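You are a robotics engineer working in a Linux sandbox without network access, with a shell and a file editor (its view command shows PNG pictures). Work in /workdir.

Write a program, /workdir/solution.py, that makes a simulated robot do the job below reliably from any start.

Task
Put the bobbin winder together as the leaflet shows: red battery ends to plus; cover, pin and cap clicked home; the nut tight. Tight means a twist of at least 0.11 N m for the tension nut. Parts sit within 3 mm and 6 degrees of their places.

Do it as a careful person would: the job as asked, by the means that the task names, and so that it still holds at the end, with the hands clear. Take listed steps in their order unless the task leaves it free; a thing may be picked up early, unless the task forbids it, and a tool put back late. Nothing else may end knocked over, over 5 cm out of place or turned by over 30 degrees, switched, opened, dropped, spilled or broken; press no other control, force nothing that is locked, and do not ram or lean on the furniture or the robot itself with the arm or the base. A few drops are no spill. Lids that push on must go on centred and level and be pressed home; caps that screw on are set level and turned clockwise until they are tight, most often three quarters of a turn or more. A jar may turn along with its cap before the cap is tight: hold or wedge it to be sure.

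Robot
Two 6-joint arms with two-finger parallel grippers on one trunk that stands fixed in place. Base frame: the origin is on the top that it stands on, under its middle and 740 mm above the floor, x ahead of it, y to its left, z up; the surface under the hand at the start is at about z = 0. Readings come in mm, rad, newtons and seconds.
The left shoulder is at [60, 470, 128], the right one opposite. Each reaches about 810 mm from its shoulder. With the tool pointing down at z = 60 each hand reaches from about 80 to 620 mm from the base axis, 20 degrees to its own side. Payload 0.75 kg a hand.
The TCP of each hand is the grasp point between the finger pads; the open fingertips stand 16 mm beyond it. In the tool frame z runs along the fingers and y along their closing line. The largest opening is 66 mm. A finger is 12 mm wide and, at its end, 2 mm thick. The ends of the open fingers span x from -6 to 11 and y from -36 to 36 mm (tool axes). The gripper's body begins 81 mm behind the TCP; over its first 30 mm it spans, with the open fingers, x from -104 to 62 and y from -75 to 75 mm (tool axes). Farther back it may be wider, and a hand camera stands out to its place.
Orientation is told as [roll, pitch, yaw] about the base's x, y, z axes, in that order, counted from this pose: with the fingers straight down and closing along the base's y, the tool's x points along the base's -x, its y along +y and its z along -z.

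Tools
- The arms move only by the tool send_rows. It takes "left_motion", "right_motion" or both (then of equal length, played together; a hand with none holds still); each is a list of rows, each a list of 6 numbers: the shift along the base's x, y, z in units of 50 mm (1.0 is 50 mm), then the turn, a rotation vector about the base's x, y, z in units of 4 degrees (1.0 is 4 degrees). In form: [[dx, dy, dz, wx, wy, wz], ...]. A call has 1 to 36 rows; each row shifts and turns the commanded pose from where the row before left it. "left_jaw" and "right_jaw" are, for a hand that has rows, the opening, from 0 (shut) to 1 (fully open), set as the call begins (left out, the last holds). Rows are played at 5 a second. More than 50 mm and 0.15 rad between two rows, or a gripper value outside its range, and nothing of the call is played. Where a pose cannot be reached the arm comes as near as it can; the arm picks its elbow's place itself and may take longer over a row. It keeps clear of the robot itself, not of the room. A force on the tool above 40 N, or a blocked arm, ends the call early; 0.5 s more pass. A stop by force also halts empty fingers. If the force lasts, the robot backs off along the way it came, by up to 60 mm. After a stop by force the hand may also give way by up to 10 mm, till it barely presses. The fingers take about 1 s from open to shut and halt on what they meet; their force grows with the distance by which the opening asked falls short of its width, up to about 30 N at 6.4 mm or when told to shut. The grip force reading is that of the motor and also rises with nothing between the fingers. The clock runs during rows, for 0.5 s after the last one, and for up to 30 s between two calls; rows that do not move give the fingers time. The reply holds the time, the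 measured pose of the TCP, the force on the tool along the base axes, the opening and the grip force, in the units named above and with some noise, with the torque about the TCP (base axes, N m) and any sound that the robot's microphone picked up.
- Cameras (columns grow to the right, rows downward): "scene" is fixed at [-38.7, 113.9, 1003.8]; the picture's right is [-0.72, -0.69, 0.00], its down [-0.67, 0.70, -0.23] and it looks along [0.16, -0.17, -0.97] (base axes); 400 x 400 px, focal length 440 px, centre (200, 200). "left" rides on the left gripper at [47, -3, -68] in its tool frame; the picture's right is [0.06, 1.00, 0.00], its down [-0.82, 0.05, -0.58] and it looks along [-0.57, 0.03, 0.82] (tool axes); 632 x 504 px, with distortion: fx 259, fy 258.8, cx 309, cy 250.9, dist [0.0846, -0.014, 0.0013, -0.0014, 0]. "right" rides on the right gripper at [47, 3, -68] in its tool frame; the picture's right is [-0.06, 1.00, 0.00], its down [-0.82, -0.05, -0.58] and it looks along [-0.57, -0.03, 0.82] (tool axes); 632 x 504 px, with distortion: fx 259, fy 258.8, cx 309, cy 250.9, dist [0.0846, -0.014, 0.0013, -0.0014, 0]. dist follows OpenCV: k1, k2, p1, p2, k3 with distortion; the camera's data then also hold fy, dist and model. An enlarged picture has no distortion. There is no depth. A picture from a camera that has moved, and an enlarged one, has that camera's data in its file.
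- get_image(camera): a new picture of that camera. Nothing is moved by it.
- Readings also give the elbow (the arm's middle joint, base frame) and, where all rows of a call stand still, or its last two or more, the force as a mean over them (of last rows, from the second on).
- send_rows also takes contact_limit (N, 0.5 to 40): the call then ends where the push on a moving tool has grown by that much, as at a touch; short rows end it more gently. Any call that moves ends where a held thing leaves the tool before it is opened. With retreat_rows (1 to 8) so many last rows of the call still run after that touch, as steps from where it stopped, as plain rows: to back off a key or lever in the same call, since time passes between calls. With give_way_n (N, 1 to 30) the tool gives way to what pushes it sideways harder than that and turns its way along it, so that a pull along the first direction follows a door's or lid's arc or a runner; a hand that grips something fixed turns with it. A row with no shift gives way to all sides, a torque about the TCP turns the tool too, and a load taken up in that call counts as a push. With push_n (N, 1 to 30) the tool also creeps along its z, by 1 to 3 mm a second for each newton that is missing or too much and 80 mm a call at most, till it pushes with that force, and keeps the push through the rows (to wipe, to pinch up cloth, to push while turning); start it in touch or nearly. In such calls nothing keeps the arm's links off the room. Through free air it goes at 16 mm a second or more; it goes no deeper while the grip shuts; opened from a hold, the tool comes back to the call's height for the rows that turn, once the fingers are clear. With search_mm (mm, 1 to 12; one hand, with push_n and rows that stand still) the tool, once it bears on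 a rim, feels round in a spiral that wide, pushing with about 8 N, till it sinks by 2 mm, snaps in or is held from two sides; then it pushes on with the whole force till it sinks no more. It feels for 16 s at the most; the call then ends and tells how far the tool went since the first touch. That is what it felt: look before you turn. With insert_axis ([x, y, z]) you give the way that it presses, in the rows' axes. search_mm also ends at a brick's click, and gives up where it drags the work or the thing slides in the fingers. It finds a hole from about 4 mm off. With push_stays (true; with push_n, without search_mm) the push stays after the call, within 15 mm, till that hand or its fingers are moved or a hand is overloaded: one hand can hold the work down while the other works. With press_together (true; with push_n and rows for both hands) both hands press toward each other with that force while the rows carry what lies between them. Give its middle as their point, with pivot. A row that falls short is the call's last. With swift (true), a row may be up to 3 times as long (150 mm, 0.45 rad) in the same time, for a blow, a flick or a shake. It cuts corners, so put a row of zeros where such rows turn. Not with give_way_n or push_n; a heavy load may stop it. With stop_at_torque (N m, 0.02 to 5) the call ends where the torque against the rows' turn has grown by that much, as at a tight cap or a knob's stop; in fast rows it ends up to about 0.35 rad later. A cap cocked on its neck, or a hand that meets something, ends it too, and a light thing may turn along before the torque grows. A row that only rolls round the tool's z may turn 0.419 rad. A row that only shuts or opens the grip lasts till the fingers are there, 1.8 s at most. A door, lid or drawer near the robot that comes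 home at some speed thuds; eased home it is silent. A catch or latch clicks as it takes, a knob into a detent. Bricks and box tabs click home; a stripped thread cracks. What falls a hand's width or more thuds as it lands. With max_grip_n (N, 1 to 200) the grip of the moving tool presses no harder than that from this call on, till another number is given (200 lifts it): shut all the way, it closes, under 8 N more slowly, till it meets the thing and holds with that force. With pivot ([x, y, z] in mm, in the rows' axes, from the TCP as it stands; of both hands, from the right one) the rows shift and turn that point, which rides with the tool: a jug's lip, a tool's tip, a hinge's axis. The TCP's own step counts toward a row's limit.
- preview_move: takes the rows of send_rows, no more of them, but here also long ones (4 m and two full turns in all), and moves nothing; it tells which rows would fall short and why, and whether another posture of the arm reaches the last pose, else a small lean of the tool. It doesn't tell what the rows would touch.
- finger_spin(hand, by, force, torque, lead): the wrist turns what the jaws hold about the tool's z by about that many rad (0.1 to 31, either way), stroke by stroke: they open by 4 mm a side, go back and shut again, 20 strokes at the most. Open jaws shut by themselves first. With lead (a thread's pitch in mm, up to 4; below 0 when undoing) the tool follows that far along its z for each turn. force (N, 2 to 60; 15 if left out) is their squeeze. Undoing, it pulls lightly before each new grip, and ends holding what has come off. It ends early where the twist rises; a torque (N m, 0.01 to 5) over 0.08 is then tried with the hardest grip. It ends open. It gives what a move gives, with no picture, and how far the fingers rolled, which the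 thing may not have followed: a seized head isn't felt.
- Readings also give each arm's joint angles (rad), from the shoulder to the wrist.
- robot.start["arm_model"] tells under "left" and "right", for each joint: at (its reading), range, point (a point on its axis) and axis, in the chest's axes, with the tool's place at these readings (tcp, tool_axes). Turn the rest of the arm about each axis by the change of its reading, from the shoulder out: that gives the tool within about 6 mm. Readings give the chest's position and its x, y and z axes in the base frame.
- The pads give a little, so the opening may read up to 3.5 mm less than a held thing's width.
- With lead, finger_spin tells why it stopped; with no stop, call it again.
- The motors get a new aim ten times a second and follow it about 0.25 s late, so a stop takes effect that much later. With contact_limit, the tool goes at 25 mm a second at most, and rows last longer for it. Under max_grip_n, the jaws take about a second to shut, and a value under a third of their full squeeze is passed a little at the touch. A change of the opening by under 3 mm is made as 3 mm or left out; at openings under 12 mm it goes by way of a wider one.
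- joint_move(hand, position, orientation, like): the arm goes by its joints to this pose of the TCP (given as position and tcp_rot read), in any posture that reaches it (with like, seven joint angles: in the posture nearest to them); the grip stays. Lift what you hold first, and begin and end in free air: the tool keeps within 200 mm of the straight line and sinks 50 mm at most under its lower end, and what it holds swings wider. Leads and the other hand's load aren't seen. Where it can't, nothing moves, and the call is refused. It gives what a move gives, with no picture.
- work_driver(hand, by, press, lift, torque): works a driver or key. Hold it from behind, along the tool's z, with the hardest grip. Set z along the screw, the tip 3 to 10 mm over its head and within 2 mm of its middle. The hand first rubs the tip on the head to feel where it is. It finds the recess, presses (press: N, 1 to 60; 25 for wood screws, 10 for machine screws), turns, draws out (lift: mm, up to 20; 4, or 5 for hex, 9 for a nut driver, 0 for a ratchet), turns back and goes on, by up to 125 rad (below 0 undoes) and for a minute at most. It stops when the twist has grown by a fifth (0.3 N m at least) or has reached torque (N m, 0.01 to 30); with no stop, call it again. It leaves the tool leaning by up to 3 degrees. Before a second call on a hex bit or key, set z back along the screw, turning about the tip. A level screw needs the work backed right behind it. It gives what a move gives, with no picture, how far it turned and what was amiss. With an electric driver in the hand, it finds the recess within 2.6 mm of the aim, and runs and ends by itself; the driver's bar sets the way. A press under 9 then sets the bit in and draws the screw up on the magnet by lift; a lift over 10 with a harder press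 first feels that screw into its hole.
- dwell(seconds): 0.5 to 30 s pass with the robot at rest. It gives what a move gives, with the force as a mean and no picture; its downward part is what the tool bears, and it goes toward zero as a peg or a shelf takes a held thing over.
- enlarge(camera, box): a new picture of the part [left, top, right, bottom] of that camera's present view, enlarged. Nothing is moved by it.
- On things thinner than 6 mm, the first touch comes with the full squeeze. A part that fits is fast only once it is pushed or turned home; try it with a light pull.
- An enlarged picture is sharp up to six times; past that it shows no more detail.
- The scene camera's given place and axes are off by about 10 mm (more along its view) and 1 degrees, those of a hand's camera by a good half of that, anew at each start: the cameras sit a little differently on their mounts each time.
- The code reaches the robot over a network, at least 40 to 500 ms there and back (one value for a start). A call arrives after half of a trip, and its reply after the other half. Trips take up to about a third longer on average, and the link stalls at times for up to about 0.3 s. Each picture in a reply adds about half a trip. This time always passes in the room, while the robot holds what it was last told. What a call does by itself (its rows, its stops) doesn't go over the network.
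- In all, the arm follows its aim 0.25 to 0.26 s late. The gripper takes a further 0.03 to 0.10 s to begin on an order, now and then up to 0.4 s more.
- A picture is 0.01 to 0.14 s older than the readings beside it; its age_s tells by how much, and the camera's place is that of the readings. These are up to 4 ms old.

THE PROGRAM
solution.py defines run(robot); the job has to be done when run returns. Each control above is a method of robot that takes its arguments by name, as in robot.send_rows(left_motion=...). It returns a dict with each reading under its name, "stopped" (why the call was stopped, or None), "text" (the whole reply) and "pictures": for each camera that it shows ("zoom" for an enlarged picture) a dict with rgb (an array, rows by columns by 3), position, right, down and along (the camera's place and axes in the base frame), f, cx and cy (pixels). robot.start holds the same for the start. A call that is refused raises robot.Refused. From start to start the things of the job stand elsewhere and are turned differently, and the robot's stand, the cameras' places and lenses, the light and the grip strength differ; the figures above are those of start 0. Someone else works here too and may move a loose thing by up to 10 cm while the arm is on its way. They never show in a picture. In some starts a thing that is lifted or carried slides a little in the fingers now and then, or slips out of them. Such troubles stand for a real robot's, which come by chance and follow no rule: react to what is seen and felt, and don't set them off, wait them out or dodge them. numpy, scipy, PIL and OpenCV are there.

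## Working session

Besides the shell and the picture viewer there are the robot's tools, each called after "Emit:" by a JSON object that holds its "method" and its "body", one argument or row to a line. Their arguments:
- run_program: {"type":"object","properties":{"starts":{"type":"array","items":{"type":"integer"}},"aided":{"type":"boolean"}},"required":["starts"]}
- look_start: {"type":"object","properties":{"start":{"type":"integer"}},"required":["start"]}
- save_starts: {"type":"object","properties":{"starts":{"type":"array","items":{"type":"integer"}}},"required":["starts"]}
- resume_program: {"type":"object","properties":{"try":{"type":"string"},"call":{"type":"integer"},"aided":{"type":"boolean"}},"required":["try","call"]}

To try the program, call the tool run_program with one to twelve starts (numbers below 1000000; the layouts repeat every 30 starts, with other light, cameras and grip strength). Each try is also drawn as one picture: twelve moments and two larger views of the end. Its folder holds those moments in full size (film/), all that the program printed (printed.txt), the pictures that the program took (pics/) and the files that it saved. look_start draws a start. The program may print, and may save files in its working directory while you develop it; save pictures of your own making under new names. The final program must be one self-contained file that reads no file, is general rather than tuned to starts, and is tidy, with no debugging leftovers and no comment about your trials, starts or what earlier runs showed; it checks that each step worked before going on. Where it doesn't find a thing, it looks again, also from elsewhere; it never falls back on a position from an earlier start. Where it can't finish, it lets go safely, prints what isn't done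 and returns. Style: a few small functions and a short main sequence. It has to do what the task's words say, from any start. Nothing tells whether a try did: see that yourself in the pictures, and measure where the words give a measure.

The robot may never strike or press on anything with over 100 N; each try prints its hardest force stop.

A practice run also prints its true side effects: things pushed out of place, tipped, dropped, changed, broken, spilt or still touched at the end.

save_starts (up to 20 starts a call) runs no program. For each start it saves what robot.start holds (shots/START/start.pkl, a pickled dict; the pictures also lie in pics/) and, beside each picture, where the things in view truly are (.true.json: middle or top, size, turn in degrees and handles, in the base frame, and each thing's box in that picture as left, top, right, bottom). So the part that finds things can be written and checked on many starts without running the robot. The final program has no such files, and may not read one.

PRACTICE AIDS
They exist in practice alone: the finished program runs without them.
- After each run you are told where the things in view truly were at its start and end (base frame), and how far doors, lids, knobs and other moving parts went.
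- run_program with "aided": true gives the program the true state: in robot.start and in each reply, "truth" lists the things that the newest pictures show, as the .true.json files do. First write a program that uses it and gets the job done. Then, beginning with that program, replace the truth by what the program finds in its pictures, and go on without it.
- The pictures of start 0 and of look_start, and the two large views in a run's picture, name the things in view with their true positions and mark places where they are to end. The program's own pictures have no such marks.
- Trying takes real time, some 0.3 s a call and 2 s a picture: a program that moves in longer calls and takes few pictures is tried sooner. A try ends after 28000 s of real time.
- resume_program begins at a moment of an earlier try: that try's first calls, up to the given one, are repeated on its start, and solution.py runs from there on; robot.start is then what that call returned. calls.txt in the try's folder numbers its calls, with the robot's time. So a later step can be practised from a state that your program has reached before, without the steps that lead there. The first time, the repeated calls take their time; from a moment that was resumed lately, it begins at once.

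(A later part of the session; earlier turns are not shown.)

```bash
cd /workdir && cat src/30_vision.py src/40_arm.py
```

```text
# ---------------------------------------------------------------- fitting models to pictures

# Weights on log red, green and blue that tell a colour from what lies behind it; metal may be lighter or darker.
TINTS = {"teal": (-1, 0.5, 0.5), "yellow": (0.5, 0.5, -1), "red": (1, -0.5, -0.5), "blue": (-1, 0, 1),
         "wood": (1, 0, -1), "grey": (0.7, -1.4, 0.7), "black": (-0.2, -0.2, -0.2), "white": (0.6, 0, 0), "metal": (0, 0, 0)}


class View:
    """A picture with its lens; eye is the camera's pose, and screens are the (model, pose) that may hide things."""

    def __init__(self, picture):
        self.rgb = cv2.GaussianBlur(np.asarray(picture["rgb"], np.float32), (0, 0), 0.6)
        self.size = np.array(self.rgb.shape[1::-1])
        self.focal = np.array([picture["f"], picture.get("fy", picture["f"])])
        self.centre = np.array([picture["cx"], picture["cy"]]) - 0.5
        self.distortion = picture.get("dist", [0] * 5)
        self.eye, self.screens = np.eye(4), []

    def project(self, points):
        local = (points - self.eye[:3, 3]) @ self.eye[:3, :3]
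        x, y = np.moveaxis(np.clip(local[..., :2] / np.maximum(local[..., 2:], 1e-3), -1.6, 1.6), -1, 0)
        k1, k2, p1, p2, k3 = self.distortion
        r = x * x + y * y
        radial = 1 + r * (k1 + r * (k2 + r * k3))
        bent = [x * radial + 2 * p1 * x * y + p2 * (r + 2 * x * x), y * radial + 2 * p2 * x * y + p1 * (r + 2 * y * y)]
        return np.stack(bent, -1) * self.focal + self.centre

    def inside(self, pixels):
        return ((pixels > 3) & (pixels < self.size - 4)).all(-1)

    def sample(self, pixels):
        return cv2.remap(self.rgb, pixels.astype(np.float32), None, cv2.INTER_LINEAR, borderMode=cv2.BORDER_REPLICATE)

    def scale(self, point):
        """Pixels to the mm at that point."""
        return self.focal[0] / norm(point - self.eye[:3, 3])

    def shows(self, points):
        shown = self.inside(self.project(points))
        for model, pose in self.screens:
            back = inv(pose)
            eye, local = apply(back, self.eye[:3, 3]), apply(back, points)
            for piece in model:
                shown &= piece.hit(eye, local) > 1 - 0.7 / norm(local - eye, axis=1)
        return shown


def silhouette(piece, eye, step):
    """Points along the outline of a piece, step rad apart as seen from eye, with their outward normals."""
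    facing = piece.planes[:, :3] @ eye + piece.planes[:, 3] > 0
    rim = facing[piece.edge_faces[:, 0]] != facing[piece.edge_faces[:, 1]]
    if not rim.any():
        return np.zeros((0, 3)), np.zeros((0, 3))
    a, b = piece.corners[piece.edge_ends[rim].T]
    normals = np.cross(unit(a - eye), unit(b - eye))
    along = np.r_[0, np.cumsum(norm(normals, axis=1))]
    normals = unit(normals) * np.sign(((a - piece.middle) * normals).sum(1))[:, None]
    count = int(np.clip(along[-1] / step, 10, 300))
    at = (np.arange(count) + 0.5) / count * along[-1]
    k = np.searchsorted(along, at) - 1
    return a[k] + (b - a)[k] * ((at - along[k]) / np.diff(along)[k])[:, None], normals[k]


def outline(view, model, pose, step=4):
    """Rows of point, normal (both in the model's frame) and tint along those outlines that the model leaves open."""
    eye, rows = apply(inv(pose), view.eye[:3, 3]), []
    for index, piece in enumerate(model):
        if piece.colour:
            points, normals = silhouette(piece, eye, step / view.focal[0])
            rows.append(np.c_[points, normals, np.tile([*TINTS[piece.colour], index], (len(points), 1))])
    rows = np.vstack(rows)
    beside, shown = rows[:, :3] + 0.3 * rows[:, 3:6], np.ones(len(rows), bool)
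    colours = np.array([piece.colour for piece in model])[rows[:, 9].astype(int)]
    for index, piece in enumerate(model):
        limit = np.where((colours == piece.colour) & (colours != "metal"), 1e9, 1 - 0.5 / norm(beside - eye, axis=1))
        shown &= (piece.hit(eye, beside) > limit) | (rows[:, 9] == index)
    return rows[shown, :9]


def across(view, rows, pose):
    """The outline's pixels and the outward directions there."""
    points, normals = apply(pose, rows[:, :3]), rows[:, 3:6] @ pose[:3, :3].T
    pixels = view.project(points)
    tangent = view.project(points + 0.05 * unit(np.cross(normals, points - view.eye[:3, 3]))) - pixels
    out = unit(tangent[:, ::-1] * (-1, 1))
    return pixels, out * np.sign(((view.project(points + 0.05 * normals) - pixels) * out).sum(1))[:, None]


def contrast(inner, outer, tints):
    """How well pairs of colours fit the inside and the outside of an outline."""
    step = np.log((inner + 12) / (outer + 12))
    return np.where(tints.any(-1), (step * tints).sum(-1), 0.6 * np.abs(step.mean(-1)))


def find_edges(view, model, pose, reach):
    """For points of the outline: the best edge within reach pixels, its direction and its weight."""
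    rows = outline(view, model, pose)
    rows = rows[view.shows(apply(pose, rows[:, :3] + 0.3 * rows[:, 3:6]))]
    if not len(rows):
        return None
    pixels, out = across(view, rows, pose)
    offsets = span(reach + 2, 0.5)
    colours = view.sample(pixels[:, None] + out[:, None] * offsets[:, None])
    slope, offsets = norm(colours[:, :-4] - colours[:, 4:], axis=2), offsets[3:-3]
    score = np.minimum(contrast(colours[:, 1:-5], colours[:, 5:-1], rows[:, None, 6:]), 0.25)
    score *= (slope[:, 1:-1] >= slope[:, :-2]) & (slope[:, 1:-1] > slope[:, 2:])
    score *= np.exp(-0.5 * (offsets / reach) ** 2)
    k, best = np.arange(len(rows)), score.argmax(1)
    a, b, c = (slope[k, best + i] for i in range(3))
    found = offsets[best] + np.clip(0.25 * (a - c) / np.minimum(a - 2 * b + c, -1e-6), -0.5, 0.5)
    return rows[:, :3], pixels + out * found[:, None], out, np.clip((score[k, best] - 0.02) / 0.08, 0, 1)


def fit(views, model, guess, doubt, reaches=(10, 6, 4, 2, 2)):
    """Pulls the model onto the edges; doubt is how far guess may be off along and about the model's axes.

    Returns the pose, the share of the outline that lies on edges, and the fit's information matrix.
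    """
    move, prior = np.zeros(6), np.diag(np.array(doubt, float) ** -2)
    for reach in reaches:
        found = [(view, *edges) for view in views if (edges := find_edges(view, model, guess @ twist(move), reach))]
        if sum(len(edges[1]) for edges in found) < 8:
            return guess, 0, prior

        def misses(six):
            pose = guess @ twist(six)
            return np.concatenate([((view.project(apply(pose, points)) - pixels) * out).sum(1)
                                   for view, points, pixels, out, _ in found])

        weights = np.concatenate([edges[4] for edges in found])
        for tight in 0.5 * 0.6 ** np.arange(4):
            miss = misses(move)
            slopes = np.stack([(misses(move + d) - miss) / 1e-4 for d in np.eye(6) * 1e-4], 1)
            trust = weights / (1 + (miss / (reach * tight + 0.4)) ** 2) ** 2
            information = slopes.T @ (slopes * trust[:, None]) + prior
            move = move - np.linalg.solve(information, slopes.T @ (trust * miss) + prior @ move)
    near = np.abs(misses(move)) < max(1.2, 0.42 * views[-1].scale(guess[:3, 3]))
    return guess @ twist(move), (weights * near).mean(), information


def sweep(view, model, pose, shifts, gap, count=60):
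    """Scores the model's outline, with colours taken gap mm to either side, at each shift from pose."""
    rows = outline(view, model, pose, max(2, min(12, 2 * view.scale(pose[:3, 3]))))
    rows = rows[np.linspace(0, len(rows) - 1, min(count, len(rows))).astype(int)]
    points, out = apply(pose, rows[:, :3]), across(view, rows, pose)[1] * max(1.2, gap * view.scale(pose[:3, 3]))
    pixels = view.project(points + shifts[:, None])
    score = contrast(view.sample(pixels - out), view.sample(pixels + out), rows[:, 6:])
    return (np.clip(score, -0.2, 0.25) * view.inside(pixels)).mean(1)


def candidates(view, model, poses, shifts, count):
    """The likeliest poses among those given, each moved by any of a grid of shifts."""
    step, found = shifts[1, 1] - shifts[0, 1], []
    for pose in poses:
        scores = sweep(view, model, pose, shifts, 0.7 * step)
        for _ in range(max(2, count // len(poses))):
            best = scores.argmax()
            found.append((scores[best], shift(*shifts[best]) @ pose))
            scores[norm(shifts - shifts[best], axis=1) < max(8, 3 * step)] = -1
    return [pose for _, pose in sorted(found, key=lambda pair: -pair[0])[:count]]


def best_fit(views, model, guesses, doubt, reaches):
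    return max((fit(views, model, guess, doubt, reaches) for guess in guesses), key=lambda result: result[1])


def told_camera(picture):
    pose = shift(*picture["position"])
    pose[:3, :3] = Rotation.from_matrix(np.c_[picture["right"], picture["down"], picture["along"]]).as_matrix()
    return pose


class Camera:
    """The fixed camera, and what the hands' cameras share with it."""

    held = None

    def __init__(self, robot, name):
        self.robot, self.name = robot, name
        self.plain = View(robot.start["pictures"][name])
        self.plain.eye = told_camera(robot.start["pictures"][name])

    def shoot(self, points):
        """A new picture, enlarged around these points if there are any."""
        if points is None:
            return self.robot.get_image(camera=self.name)["pictures"][self.name]
        pixels, size = self.plain.project(points), self.plain.size
        part = max((np.ptp(pixels, axis=0) / size).max(), self.plain.scale(points.mean(0)) / 4.5)
        half = size * np.clip(part, 1 / 6, 1) / 2
        middle = np.clip((pixels.min(0) + pixels.max(0)) / 2, half, size - half)
        corners = np.r_[middle - half, middle + half].round().astype(int).tolist()
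        return self.robot.enlarge(camera=self.name, box=corners)["pictures"]["zoom"]

    def sees(self, points):
        return self.plain.inside(self.plain.project(points)).any()

    def picture(self, points=None):
        view = View(self.shoot(points))
        view.eye = self.plain.eye
        return view


# ---------------------------------------------------------------- the arms

UPPER_ARM, FOREARM, HAND = np.array([59.55, 0, 300]), 300, 199.8
PAD_X, TIP_Z, OPEN, ROOM = 2.5, 16, 66, 9
LOWEST, HIGHEST = np.array([-60 * DEG, -1.2, 0.45, -2, 0.2, -3]), np.array([76.6 * DEG, 1.18, 2.95, 2, 2.15, 3])
SPARE = np.array([0.014, 0.05, 0.17, 0.1, 0.08, 0.1])
STIFFNESS = np.array([100, 120, 300, 45, 70, 40])
# Joint friction: how far the command leads a sliding joint, and a lead under which it only creeps.
LAG, CREEP = np.array([2, 0, 7, 3, 3.5, 1.5]) / 1000, np.array([2.4, 0, 5, 4, 5, 4]) / 1000


def finger_model(width, colour="black", slack=0):
    tip = [(-2.6 - slack, 0.1 - slack, TIP_Z + slack), (7.6 + slack, 0.1 - slack, TIP_Z + slack),
           (-2.6 - slack, 1.6 + slack, TIP_Z + slack), (7.6 + slack, 1.6 + slack, TIP_Z + slack)]
    neck = [(-10.3 - slack, 2 - slack, -10), (12 + slack, 2 - slack, -10), (-8, 15.1 + slack, -10), (11.7 + slack, 15.1 + slack, -10)]
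    root = [(-30, 3, -81), (25, 3, -81), (-25, 48, -81), (25, 48, -81)]
    return [Piece(shade, [(x, side * (width / 2 + y), z) for x, y, z in corners])
            for side in (-1, 1) for shade, corners in ((colour, tip + neck), (None, neck + root))]


@lru_cache(None)
def hand_model(width):
    return finger_model(width, None, 0.5) + [box(None, (-21, 0, -115), (166, 150, 68)), box(None, (0, 0, -195), (90, 90, 92))]


class Arm(Camera):
    """An arm with its hand and camera. Joint angles are as read; poses are true ones, by the calibration."""

    def __init__(self, robot, name):
        super().__init__(robot, name)
        self.side = 1 if name == "left" else -1
        self.shoulder = np.array([60, 470 * self.side, 128])
        self.errors = np.zeros(12)
        self.held, self.grip, self.tries = None, None, 0
        self.heard, self.mount, eye = "", np.eye(4), self.plain.eye
        self.read(robot.start)
        self.aim = self.joints
        self.mount = self.told_mount = inv(self.pose) @ eye

    def links(self, q):
        """The poses of the elbow, the wrist and the tool."""
        elbow = shift(*self.shoulder) @ turn(z=q[0]) @ turn(y=q[1]) @ shift(*UPPER_ARM) @ turn(y=q[2])
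        wrist = elbow @ shift(z=FOREARM) @ turn(z=q[3]) @ turn(y=q[4]) @ turn(z=q[5])
        return elbow, wrist, wrist @ shift(z=HAND)

    def angles(self, tool):
        x, y, z = tool[:3, 3] - HAND * tool[:3, 2] - self.shoulder
        upper, crook = norm(UPPER_ARM), np.arctan2(UPPER_ARM[0], UPPER_ARM[2])
        bend = np.arccos(np.clip((x * x + y * y + z * z - upper ** 2 - FOREARM ** 2) / (2 * upper * FOREARM), -1, 1))
        lean = np.arctan2(np.hypot(x, y), z) - np.arctan2(FOREARM * np.sin(bend), upper + FOREARM * np.cos(bend))
        w = (turn(z=np.arctan2(y, x)) @ turn(y=lean + bend)).T @ tool
        return np.array([np.arctan2(y, x), lean - crook, bend + crook, np.arctan2(w[1, 2], w[0, 2]),
                         np.arccos(np.clip(w[2, 2], -1, 1)), np.arctan2(w[2, 1], -w[2, 0])])

    def true_pose(self, q):
        return self.links(q + self.errors[:6])[2] @ twist(self.errors[6:])

    def solve(self, pose, spare=0):
        """The joint angles for a pose; None where the arm cannot take it with a share of SPARE left over."""
        q = self.angles(pose @ inv(twist(self.errors[6:]))) - self.errors[:6]
        inward = q * (-self.side, 1, 1, 1, 1, 1)
        return q if ((LOWEST + spare * SPARE < inward) & (inward < HIGHEST - spare * SPARE)).all() else None

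    def read(self, reply):
        self.reply = reply
        tool = shift(*reply[self.name + "_position"])
        tool[:3, :3] = Rotation.from_euler("xyz", reply[self.name + "_tcp_rot"]).as_matrix()
        self.joints = self.angles(tool @ DOWN)
        self.width, self.load = reply[self.name + "_width"], reply[self.name + "_force"][2]
        self.torque = -np.dot(reply[self.name + "_wrist_torque"], (tool @ DOWN)[:3, 2])
        self.plain.eye = self.pose @ self.mount
        self.heard += "".join(line for line in reply["text"].splitlines() if line.startswith("heard"))

    @property
    def pose(self):
        return self.true_pose(self.joints)

    def friction(self, q):
        """The command's offset that bears the arm's weight, and the leads that slide and creep each joint."""
        reach = norm(self.links(q)[1][:2, 3] - self.shoulder[:2])
        band = np.eye(6)[1] * (0.0065 + 2.5e-5 * reach)
        return np.array([0, -4.7e-5 * reach, -0.0065, 0, 0.0005, 0]), LAG + band, CREEP + 0.6 * band

    def leading(self, q, motion):
        weight, lag, _ = self.friction(q)
        return q + weight + lag * np.clip(motion / 0.004, -1, 1)

    def send(self, aims, opening=None, **options):
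        """Commands these joint angles, a row each."""
        rows = []
        for a, b in zip([self.aim, *aims], aims):
            step = change(self.links(a)[2], self.links(b)[2])
            count = int(max(norm(step[:3]) / 45, norm(step[3:]) / (0.41 if (a[:5] == b[:5]).all() else 0.14))) + 1
            rows += [(step / count / np.repeat([50, 4 * DEG], 3)).tolist()] * count
        if opening is not None:
            options[self.name + "_jaw"] = float(np.clip(opening / OPEN, 0, 1))
        for first in range(0, len(rows), 36):
            self.read(self.robot.send_rows(**{self.name + "_motion": rows[first:first + 36]}, **options))
            if self.reply["stopped"] or "short" in self.reply["text"]:
                self.aim = self.joints
                raise Setback(f"the {self.name} arm was stopped")
        self.aim = aims[-1]

    def follow(self, path, opening=None, **options):
        """Takes the joints along a path, the command leading each by its friction."""
        aims = [self.leading(q, (q - before) * len(path)) for before, q in zip([self.joints, *path], path)]
        self.send(aims + aims[-1:], opening, **options)

    def line(self, start, goal, step):
        """The joint path of a straight move, or None."""
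        move = change(start, goal)
        count = int(max(norm(move[:3]) / step, norm(move[3:]) / 0.08)) + 1
        path = [self.solve(shift(*start[:3, 3] + part[:3]) @ turn(*part[3:]) @ shift(*-start[:3, 3]) @ start)
                for part in np.linspace(0, move, count + 1)[1:]]
        return None if any(q is None for q in path) else path

    def move(self, goal, step=8, opening=None, **options):
        path = self.line(self.pose, goal, step)
        if path is None:
            raise Setback(f"the {self.name} arm cannot go straight there")
        self.follow(path, opening, **options)

    def rise(self, height):
        """Goes straight up by that much, or as far as the arm can."""
        for share in 1, 0.8, 0.6, 0.4, 0.2:
            if path := self.line(self.pose, shift(z=share * height) @ self.pose, 5):
                return self.follow(path)

    def rest(self, rows=1, opening=None, **options):
        """Holds still with no push, while the jaws move."""
        self.send([self.joints + self.friction(self.joints)[0]] * rows, opening, **options)

    def settle(self, goal, point, within=0.4):
        """Brings a point of the tool to where it is at goal, sliding joints that are far off and creeping the others."""
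        target = self.solve(goal)
        for _ in range(0 if target is None else 8):
            off = change(self.pose @ shift(*point), goal @ shift(*point))
            if norm(off[:2]) < within and abs(off[2]) < 2 and norm(off[3:]) < 0.015:
                break
            miss = target - self.joints
            weight, lag, creep = self.friction(self.joints)
            lead = np.where(np.abs(miss) > 0.004, miss + lag * np.sign(miss), creep * np.clip(miss / 0.001, -1, 1))
            self.send([self.joints + weight + lead] * 5)

    def lower(self, goal, point, stops, free=np.inf, force=7):
        """Goes down toward goal, pausing at the heights in stops, till something bears the hand; tells if it did.

        Above the height free it steers so that a point of the tool comes straight down.
        """
        height, steer, idle = change(goal, self.pose)[2], np.zeros(2), self.load
        for stop, limit in np.broadcast(stops, force):
            if stop > min(height, change(goal, self.pose)[2]) - 0.5:
                continue
            path = self.line(shift(*steer, height) @ goal, shift(*steer, stop) @ goal, 2.01)
            if path is None:
                raise Setback(f"the {self.name} arm cannot go straight down there")
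            motion = self.angles(shift(z=stop - 12) @ goal) - self.angles(shift(z=stop) @ goal)
            self.send([self.leading(q, motion) for q in path])
            height, off = stop, change(goal @ shift(*point), self.pose @ shift(*point))
            if stop > free:
                steer, idle = np.clip(steer - 0.7 * off[:2], -2.5, 2.5), self.load
            elif self.load - idle > limit:
                return True
        return False

    def press(self, goal, point, force):
        """Pushes straight down above goal, ever harder up to force or till a catch is heard."""
        for push in np.arange(8, force + 1, 4):
            if self.heard or self.load > force + 2:
                break
            level = shift(z=change(goal, self.pose)[2] - 0.5) @ goal
            q = self.angles(level @ inv(twist(self.errors[6:]))) - self.errors[:6]
            sink = [(apply(self.true_pose(q) - self.true_pose(q + d), point))[2] / 0.1 for d in np.eye(6) * 1e-4]
            aim = self.leading(q, self.angles(shift(z=-12) @ level) - self.angles(level)) + push * np.array(sink) / STIFFNESS
            self.send(list(np.linspace(self.aim, aim, 4)[1:]) + [aim])
            print("    press", push, change(goal @ shift(*point), self.pose @ shift(*point))[:3], self.reply[self.name + "_force"])

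    def roll(self, angle, pace=0.4, **options):
        """Turns the last joint alone to that angle, by pace a row; tells if it got there."""
        count = int(abs(angle - self.aim[5]) / pace) + 1
        try:
            self.send([np.r_[self.aim[:5], a] for a in np.linspace(self.aim[5], angle, count + 1)[1:]], **options)
        except Setback:
            return False
        return True

    def anchor(self):
        """The robot's commanded pose drifts from the one reckoned here; a joint move sets it anew."""
        tool = self.links(self.aim)[2]
        try:
            self.read(self.robot.joint_move(
                hand=self.name, position=tool[:3, 3].tolist(), like=self.reply[self.name + "_joint angles"],
                orientation=Rotation.from_matrix((tool @ DOWN)[:3, :3]).as_euler("xyz").tolist()))
        except self.robot.Refused:
            pass

    def picture(self, points=None):
        picture = self.shoot(points)
        view = View(picture)
        self.joints = view.joints = self.angles(told_camera(picture) @ inv(self.told_mount))
        view.eye = self.pose @ self.mount
        view.screens = [(hand_model(round(self.width))[:4], self.pose)]
        return view
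```

```bash
cd /workdir && cat src/50_bench.py src/60_look.py
```

```text
# ---------------------------------------------------------------- what stands where, and ways around it

RIGHT_WALL = -545
FRAME = [drum(None, 50, 0, 70), drum(None, 28, 70, 600)] + [drum(None, 85, 0, 200, 60, y) for y in (-470, 470)]


class Bench:
    """The two arms and what is known of the things."""

    def __init__(self, robot):
        self.scene, self.left, self.right = Camera(robot, "scene"), Arm(robot, "left"), Arm(robot, "right")
        self.arms, self.things = (self.left, self.right), make_things()
        self.body, self.tray, self.leaflet = (self.things[name] for name in ("body", "tray", "leaflet"))
        self.parts = [self.things[name] for name in SEATS]
        self.sightings = []
        self.random, self.variety = np.random.default_rng(0), 0

    def standing(self, *but):
        """The things whose place is known and that are in no hand."""
        return [t for t in self.things.values()
                if t.pose is not None and t not in (self.left.held, self.right.held, *but)]

    def cloud(self, *but):
        return np.vstack([piece.cloud for piece in FRAME] + [apply(t.pose, t.cloud) for t in self.standing(*but)])

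    def floor(self, points):
        """The height of the flat surface under each point."""
        height = np.zeros(len(points))
        for thing, half, level in (self.tray, (140, 130), TRAY_FLOOR), (self.body, (120, 70), DECK):
            if thing.pose is not None:
                height[(np.abs(apply(inv(thing.pose), points)[:, :2]) < half).all(1)] = level
        return height

    def put(self, thing, pose):
        """Notes a thing's new pose; the fitted parts go with the body."""
        thing.pose = pose
        for part in self.parts:
            if part.seat is not None and thing is self.body:
                part.pose = None if pose is None else pose @ part.seat

    def lose(self, thing, why):
        """Notes that the thing is not where it was taken to be, and returns the setback to raise."""
        thing.missed.append(thing.pose)
        self.put(thing, None)
        return Setback(f"the {thing.name} {why}")

    def clearance(self, arm, tool, cloud, opening=None):
        """The least gap between the room and the hand with what it holds; given an opening, for the bare hand at work."""
        elbow = arm.links(arm.angles(tool))[0]
        shapes = [(hand_model(round(opening or arm.width)), tool)]
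        shapes += [(arm.held.model, tool @ arm.grip)] if arm.held and not opening else []
        back_wall = 590 if self.leaflet.pose is None else self.leaflet.pose[0, 3] + 105
        gap = min(30, 3 * (elbow[1, 3] - RIGHT_WALL - 50))
        for model, pose in shapes:
            local = apply(inv(pose), cloud[distance(cloud, pose[:3, 3]) < 260])
            for piece in model:
                corners, near = apply(pose, piece.corners), local[distance(local, piece.middle) < piece.radius + 30]
                above_table = corners[piece.corners[:, 2] < (0 if opening else np.inf), 2].min()
                gap = min(gap, above_table, back_wall - corners[:, 0].max(), corners[:, 1].min() - RIGHT_WALL,
                          piece.gap(near).min() if len(near) else 30)
        return gap


def raised(arm, q, height):
    """Joint angles with the hand about so much higher."""
    lifted = arm.solve(shift(z=height) @ arm.true_pose(q))
    return q - np.eye(6)[1] * height / 450 if lifted is None else lifted


def route(bench, arm, goal):
    """A clear joint path from where the arm is to the joint angles goal."""
    cloud, start = bench.cloud(), arm.joints
    rooms = [(tool[:3, 3], min(bench.clearance(arm, tool, cloud), 20) - 4) for tool in map(arm.true_pose, (start, goal))]

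    def clear(q):
        tool = arm.true_pose(q)
        return bench.clearance(arm, tool, cloud) > min(18, *[room + 0.15 * norm(tool[:3, 3] - end) for end, room in rooms])

    def path_by(stops):
        path = []
        for a, b in zip([start, *stops], [*stops, goal]):
            count = int(max(np.abs((b - a) / (0.06, 0.06, 0.07, 0.1, 0.1, 0.12))) + 1)
            path += list(np.linspace(a, b, count + 1)[1:])
        return path if all(clear(q) for q in path[1::2] + path[::2]) else None

    for up, down in (0, 0), (40, 40), (90, 40), (40, 90), (90, 90), (150, 90), (90, 150), (150, 150):
        if path := path_by([raised(arm, q, height) for q, height in ((start, up), (goal, down)) if height]):
            return path
    for _ in range(400):
        heading, reach, height, yaw = bench.random.uniform((0.2, 280, 160, -2), (1.3, 480, 300, 2))
        over = arm.solve(shift(*arm.shoulder[:2], height) @ turn(z=-arm.side * heading) @ shift(reach) @ turn(z=yaw) @ DOWN)
        first, last = (arm.solve(shift(*bench.random.uniform((-110, -80, 20), (30, 80, 130))) @ arm.true_pose(q))
                       for q in (start, goal))
        if path := path_by([q for q in (first, over, last) if q is not None and bench.random.random() < 0.8]):
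            return path
    raise Setback(f"no clear way for the {arm.name} arm")


def travel(bench, arm, pose, opening=None):
    goal = arm.solve(pose)
    if goal is None:
        raise Setback(f"out of the {arm.name} arm's reach")
    arm.follow(route(bench, arm, goal), opening)
    arm.anchor()


def park(bench, arm):
    pose = shift(330, 400 * arm.side, 210) @ turn(z=-0.3 * arm.side) @ DOWN
    if norm(arm.pose[:3, 3] - pose[:3, 3]) > 40:
        travel(bench, arm, pose)


def park_both(bench):
    for arm in bench.arms:
        park(bench, arm)


# ---------------------------------------------------------------- measuring what is about where it should be

def snap(bench, camera, thing, around=None):
    """A picture for measuring thing, which knows what may hide it."""
    view = camera.picture(around)
    view.screens += [(FRAME, np.eye(4))] + [(other.model, other.pose) for other in bench.standing(thing)]
    if camera.held not in (None, thing):
        view.screens.append((camera.held.model, camera.pose @ camera.grip))
    return view


def surroundings(thing, pose, margin):
    return np.vstack([apply(pose, thing.corners) + margin * way for way in np.r_[np.eye(3)[:2], -np.eye(3)[:2]]])


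def looseness(thing):
    """How far a lying part may be from a guess; the cap and the nut may lean on a rim or a peg."""
    rise, tilt = {"cap": (4, 0.25), "nut": (0.3, 0.1)}.get(thing.name, (0.15, 0.001))
    return 3, 3, rise, tilt, tilt, 0.001 if thing.symmetry == "round" else 0.1


def measure(bench, camera, thing, reach=12, enough=0.33):
    """Measures a part that should lie within reach of its noted pose; tells if it is there."""
    reach += 18 * (thing.symmetry == "half")
    view = snap(bench, camera, thing, surroundings(thing, thing.pose, reach))
    guesses = candidates(view, thing.model, [thing.pose], square(reach, 1), 2)
    pose, quality, _ = best_fit([view], thing.model, guesses, looseness(thing), (8, 5, 3, 2))
    if quality > enough:
        thing.pose = pose
    return quality > enough


def measure_held(bench, arm):
    """Measures how the held part sits between the fingers, where it may have slid down."""
    thing, guess = arm.held, arm.pose @ arm.grip
    view = snap(bench, arm, thing, surroundings(thing, guess, 9))
    tilt = 0.01 if thing.corners.max() < 24 else 0.04
    guesses = [shift(z=-slide) @ guess for slide in (0, 3, 6, 9)]
    pose, quality, _ = best_fit([view], thing.model, guesses, (1.5, 1.5, 1.5, 0.01, tilt, 0.005), (10, 7, 5, 3, 2))
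    print("    loose", round(quality, 2), change(np.eye(4), inv(guess) @ pose)[:3])
    if norm(np.cross(change(guess, pose)[:3], unit(guess[:3, 3] - view.eye[:3, 3]))) < 1.5:
        pose, quality, _ = fit([view], thing.model, guess, (0.2, 0.2, 0.2, 0.01, tilt, 0.005), (8, 5, 3, 2))
    if quality > 0.3:
        arm.grip = inv(arm.pose) @ pose
    return quality > 0.3


def measure_body(bench, arm, point):
    """Measures the body, most closely around that point of it; tells if it is where it should be."""
    body, doubt = bench.body, (4, 4, 1.5, 0.004, 0.004, 0.03)
    views = [snap(bench, arm, body), snap(bench, arm, body, apply(body.pose, point) + grid((-45, 45), (-45, 45), [0]))]
    guesses = candidates(views[0], body.model, [body.pose @ turn(z=a) for a in span(0.06, 0.06)], square(16, 2), 2)
    guess = best_fit(views[:1], body.model, [body.pose, *guesses], doubt, (8, 5, 3))[0]
    pose, quality, _ = fit(views, body.model, guess, doubt, (5, 3, 2, 2))
    if quality > 0.62:
        bench.put(body, pose)
    return quality > 0.62


# ---------------------------------------------------------------- searching

def viewpoint(bench, arm, point, yaw, height):
    """A pose near that height, and that yaw from the arm's heading, from which the camera sees point; or None."""
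    cloud, heading = bench.cloud(), np.arctan2(*np.subtract(point[1::-1], arm.shoulder[1::-1]))
    for ahead, turned, lean in sorted(itertools.product((0, 40, -40, 80, 130), (0, 0.4, -0.4), (0, 0.25, 0.5)),
                                      key=lambda o: abs(o[0]) / 100 + abs(o[1]) + 2 * o[2]):
        pose = shift(*point[:2]) @ turn(z=heading + yaw + turned) @ turn(y=-lean) @ shift(15 - ahead, 0, height) @ DOWN
        if arm.solve(pose, 1) is not None and bench.clearance(arm, pose, cloud, OPEN) > 25:
            return pose
    return None


def lookouts(bench):
    """The cameras to search with in turn: the fixed one, then those of the hands at several places."""
    park_both(bench)
    yield bench.scene
    for arm, spots in ((bench.right, ((200, -170), (150, -100), (380, -300), (330, -30))),
                       (bench.left, ((220, 190), (330, 30), (150, 100), (380, 280)))):
        for spot, yaw in zip(spots, (0, 1.4, -0.8, -0.8) if arm is bench.right else (0, 0.8, -1.4, 0.8)):
            spot = spot + min(bench.variety, 3) * bench.random.uniform(-20, 20, 2)
            pose = viewpoint(bench, arm, spot, yaw, 180)
            if pose is not None:
                travel(bench, arm, pose, None if arm.held else OPEN)
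                yield arm
        park(bench, arm)


def search_large(bench, camera, things):
    """Searches a whole picture for the body, the tray or the leaflet; the last two face the robot."""
    view = snap(bench, camera, None)
    for thing in things:
        rough = [box("grey", (0, 0, 6), (280, 260, 12))] if thing is bench.tray else thing.model[:4]
        yaws = range(0, 360, 6) if thing is bench.body else range(-130, -49, 4)
        guesses = candidates(view, rough, [shift(330) @ turn(z=a * DEG) for a in yaws], square(330, 8), 8)
        if guesses := [guess for guess in guesses if view.shows(apply(guess, thing.cloud[::20])).mean() > 0.4]:
            reaches = np.maximum(np.array([15, 9, 5, 2]) * view.scale(guesses[0][:3, 3]), (6, 4, 3, 2))
            pose, quality, _ = best_fit([view], thing.model, guesses, (20, 20, 5, 0.02, 0.02, 0.1), reaches)
            if quality > 0.48:
                bench.put(thing, levelled(pose))


def attitudes(thing):
    """The ways in which a loose part may lie on a level floor."""
    if thing.symmetry != "round":
        return [turn(z=a * DEG) for a in (range(0, 180, 6) if thing.symmetry == "half" else range(0, 360, 12))]
    leaning = [turn(z=a * DEG) @ shift(z=7) @ turn(y=20 * DEG) for a in range(0, 360, 60)] if thing.name == "cap" else []
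    return [np.eye(4), *leaning]


def plausible(view, thing, pose, cloud):
    """Whether a part may lie at pose: in view, inside no other thing, and with a gleam if it is of metal."""
    around = apply(inv(pose), cloud[distance(cloud, pose[:3, 3]) < norm(thing.corners, axis=1).max()])
    if not view.shows(apply(pose, thing.corners.mean(0)[None])).all() or any((p.gap(around) < -2.5).any() for p in thing.model):
        return False
    inner, outer = (view.sample(view.project(apply(pose, thing.cloud * (k, k, 1)))[None])[0].min(1) for k in (1, 1.8))
    return thing.model[0].colour != "metal" or np.percentile(inner, 90) > 1.15 * np.median(outer)


def spot_parts(bench, view, things, middle):
    """The pose, the quality of the fit and the thing for what looks like one of the things in a patch of the table."""
    cloud = bench.cloud()
    for thing in things:
        shifts = square(93, 1.5 if thing.width < 13 else 3)
        shifts[:, 2] = bench.floor(middle + shifts)
        guesses = candidates(view, thing.model, [shift(*middle) @ pose for pose in attitudes(thing)], shifts, 12)
        for guess in itertools.islice((guess for guess in guesses if plausible(view, thing, guess, cloud)), 4):
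            yield *fit([view], thing.model, guess, looseness(thing), (5, 3, 2))[:2], thing


def search_small(bench, camera, things):
    """Searches the tray's places and then the table, patch by patch, and takes a closer look at the likeliest spots."""
    def confirm(thing, pose):
        thing.pose = pose
        if not (camera.sees(pose[:3, 3]) and measure(bench, camera, thing, 5, 0.55)):
            thing.pose = None

    def promise(pose, quality, thing):
        ways = [norm((pose - missed)[:2, 3]) for missed in [bench.tray.pose, *thing.missed]]
        return quality - max(0, ways[-1] - 150) / 1200 - 0.2 * sum(way < 8 for way in ways[1:])

    for thing in things:
        if thing.name in TRAY_PLACES:
            confirm(thing, bench.tray.pose @ shift(*TRAY_PLACES[thing.name]))
    things, found = [thing for thing in things if thing.pose is None], []
    for middle in grid(np.arange(20, 600, 180), np.arange(-420, 320, 180), [0]) if things else ():
        if camera.sees(middle + square(50, 50)):
            view = snap(bench, camera, None, middle + grid((-120, 120), (-120, 120), (0, 20)))
            found += spot_parts(bench, view, things, middle)
    for pose, quality, thing in sorted(found, key=lambda entry: -promise(*entry)):
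        taken = any(part.pose is not None and norm(part.pose[:2, 3] - pose[:2, 3]) < 15 for part in bench.parts)
        if thing.pose is None and promise(pose, quality, thing) > 0.4 and quality > 0.5 and not taken:
            confirm(thing, pose)


def search(bench, things):
    """Looks with one camera after another for those of the things whose place is not known."""
    def lost():
        return [thing for thing in things if thing.pose is None]

    if lost():
        for camera in lookouts(bench):
            (search_large if things[0].symmetry is None else search_small)(bench, camera, lost())
            if not lost():
                break
        park_both(bench)


def require(things):
    if lost := [thing.name for thing in things if thing.pose is None]:
        raise Setback("not found: " + ", ".join(lost))


# ---------------------------------------------------------------- calibrating

def calibrate_camera(arm):
    """Finds the camera's true place on the hand from the open fingers."""
    fingers = finger_model(arm.width)
    views = [arm.picture(), arm.picture(apply(arm.pose, grid((-20, 20), (-55, 55), (-5, 20))))]
    for view in views:
        view.eye, view.screens = arm.told_mount, []
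    shifts = grid(span(14, 1), span(12, 1), span(18, 2))
    guess = shift(*shifts[sweep(views[0], fingers, np.eye(4), shifts, 1).argmax()])
    pose, quality, _ = fit(views, fingers, guess, (3, 3, 4, 0.006, 0.006, 0.006))
    arm.mount = inv(pose) @ arm.told_mount
    return quality > 0.5


def calibrate_joints(bench):
    """Fits the arms' joint errors, and the places of body and tray, to all sightings of these two; returns the misfit."""
    arms, marks = bench.arms, list({sighting[2]: 0 for sighting in bench.sightings})
    doubt = np.tile([0.03, 0.02, 0.02, 0.05, 0.04, 0.05, 0.7, 0.7, 0.7, 0.005, 0.005, 0.005], 2)

    def misses(x):
        for arm, errors in zip(arms, np.split(x[:24] * doubt, 2)):
            arm.errors = errors
        for mark, (a, b, yaw) in zip(marks, x[24:].reshape(-1, 3)):
            mark.pose = shift(a, b) @ turn(z=yaw / 100)
        return np.concatenate([x[:24]] + [weight @ change(np.eye(4), inv(arm.true_pose(q) @ seen) @ mark.pose)
                                          for arm, q, mark, seen, weight in bench.sightings])

    start = np.r_[np.r_[arms[0].errors, arms[1].errors] / doubt,
                  np.ravel([(*mark.pose[:2, 3], yaw_of(mark.pose) * 100) for mark in marks])]
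    return np.abs(misses(least_squares(misses, start, loss="soft_l1", f_scale=2, max_nfev=15).x)).max()


def sight(bench, arm, mark):
    """Looks for the body or the tray about where it should be, and calibrates on it if it shows well."""
    view, doubt = snap(bench, arm, mark), (20, 20, 20, 0.1, 0.1, 0.1)
    known = sum(sighting[0] is arm for sighting in bench.sightings) > 1
    poses = [mark.pose @ turn(z=a * DEG) for a in span(3 if known else 12, 3)]
    guesses = candidates(view, mark.model, poses, square(45 if known else 72, 3), 4)
    guess = best_fit([view], mark.model, guesses, doubt, (12, 8, 5, 3))[0]
    pose, quality, information = fit([view], mark.model, guess, doubt, (4, 2, 2))
    if quality > 0.55:
        spread = inv(information) + np.diag(np.repeat([0.4, 0.002], 3) ** 2)
        bench.sightings.append((arm, view.joints, mark, arm.mount @ inv(view.eye) @ pose, inv(np.linalg.cholesky(spread))))
        calibrate_joints(bench)
    return quality > 0.55


def study(bench, arm, mark, yaws):
    """Calibrates the arm on views of the body or the tray from several sides; returns how many served."""
    served = 0
    for yaw, height in zip(yaws, itertools.cycle((150, 190))):
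        pose = viewpoint(bench, arm, mark.pose[:3, 3], yaw, height)
        if pose is not None:
            travel(bench, arm, pose)
            served += sight(bench, arm, mark)
    return served


def calibrate_arms(bench):
    """Tells if the arms' sightings agree; they do not where something was moved meanwhile."""
    left, right, body, tray = bench.left, bench.right, bench.body, bench.tray
    bench.sightings, left.errors, right.errors = [], np.zeros(12), np.zeros(12)
    body.pose = tray.pose = None
    search(bench, [body, tray, bench.leaflet])
    if body.pose is None or tray.pose is None:
        return False
    enough = study(bench, left, body, (0, -1.2, 1.2, 2, -2)) > 2 and study(bench, left, tray, (0, 0.8)) > 0
    park(bench, left)
    enough = enough and study(bench, right, tray, (0, -1.2, 1.2, -0.5, 2, -2)) > 2
    park(bench, right)
    return enough and calibrate_joints(bench) < 8


def calibrate_scene(bench):
    """Corrects the fixed camera's pose by the tray, which the hands have measured."""
    tray = bench.tray
    view = snap(bench, bench.scene, tray, surroundings(tray, tray.pose, 50))
    guesses = candidates(view, tray.model, [tray.pose @ turn(z=a * DEG) for a in span(3, 1.5)], square(60, 2), 3)
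    pose, quality, _ = best_fit([view], tray.model, guesses, (20, 20, 15, 0.02, 0.02, 0.05), (8, 5, 3, 2))
    if quality > 0.5:
        bench.scene.plain.eye = tray.pose @ inv(pose) @ view.eye


def survey(bench):
    """Calibrates cameras and arms, and finds everything."""
    for arm in bench.right, bench.left:
        park(bench, arm)
        arm.rest(2, OPEN)
        if not calibrate_camera(arm):
            arm.move(shift(-60, -60 * arm.side) @ arm.pose @ turn(z=0.6))
            calibrate_camera(arm)
    if not any(calibrate_arms(bench) for _ in range(4)):
        raise Setback("the arms could not be calibrated")
    calibrate_scene(bench)
    bench.body.pose = bench.leaflet.pose = None
    search(bench, [bench.body, bench.leaflet])
    require([bench.leaflet])
```

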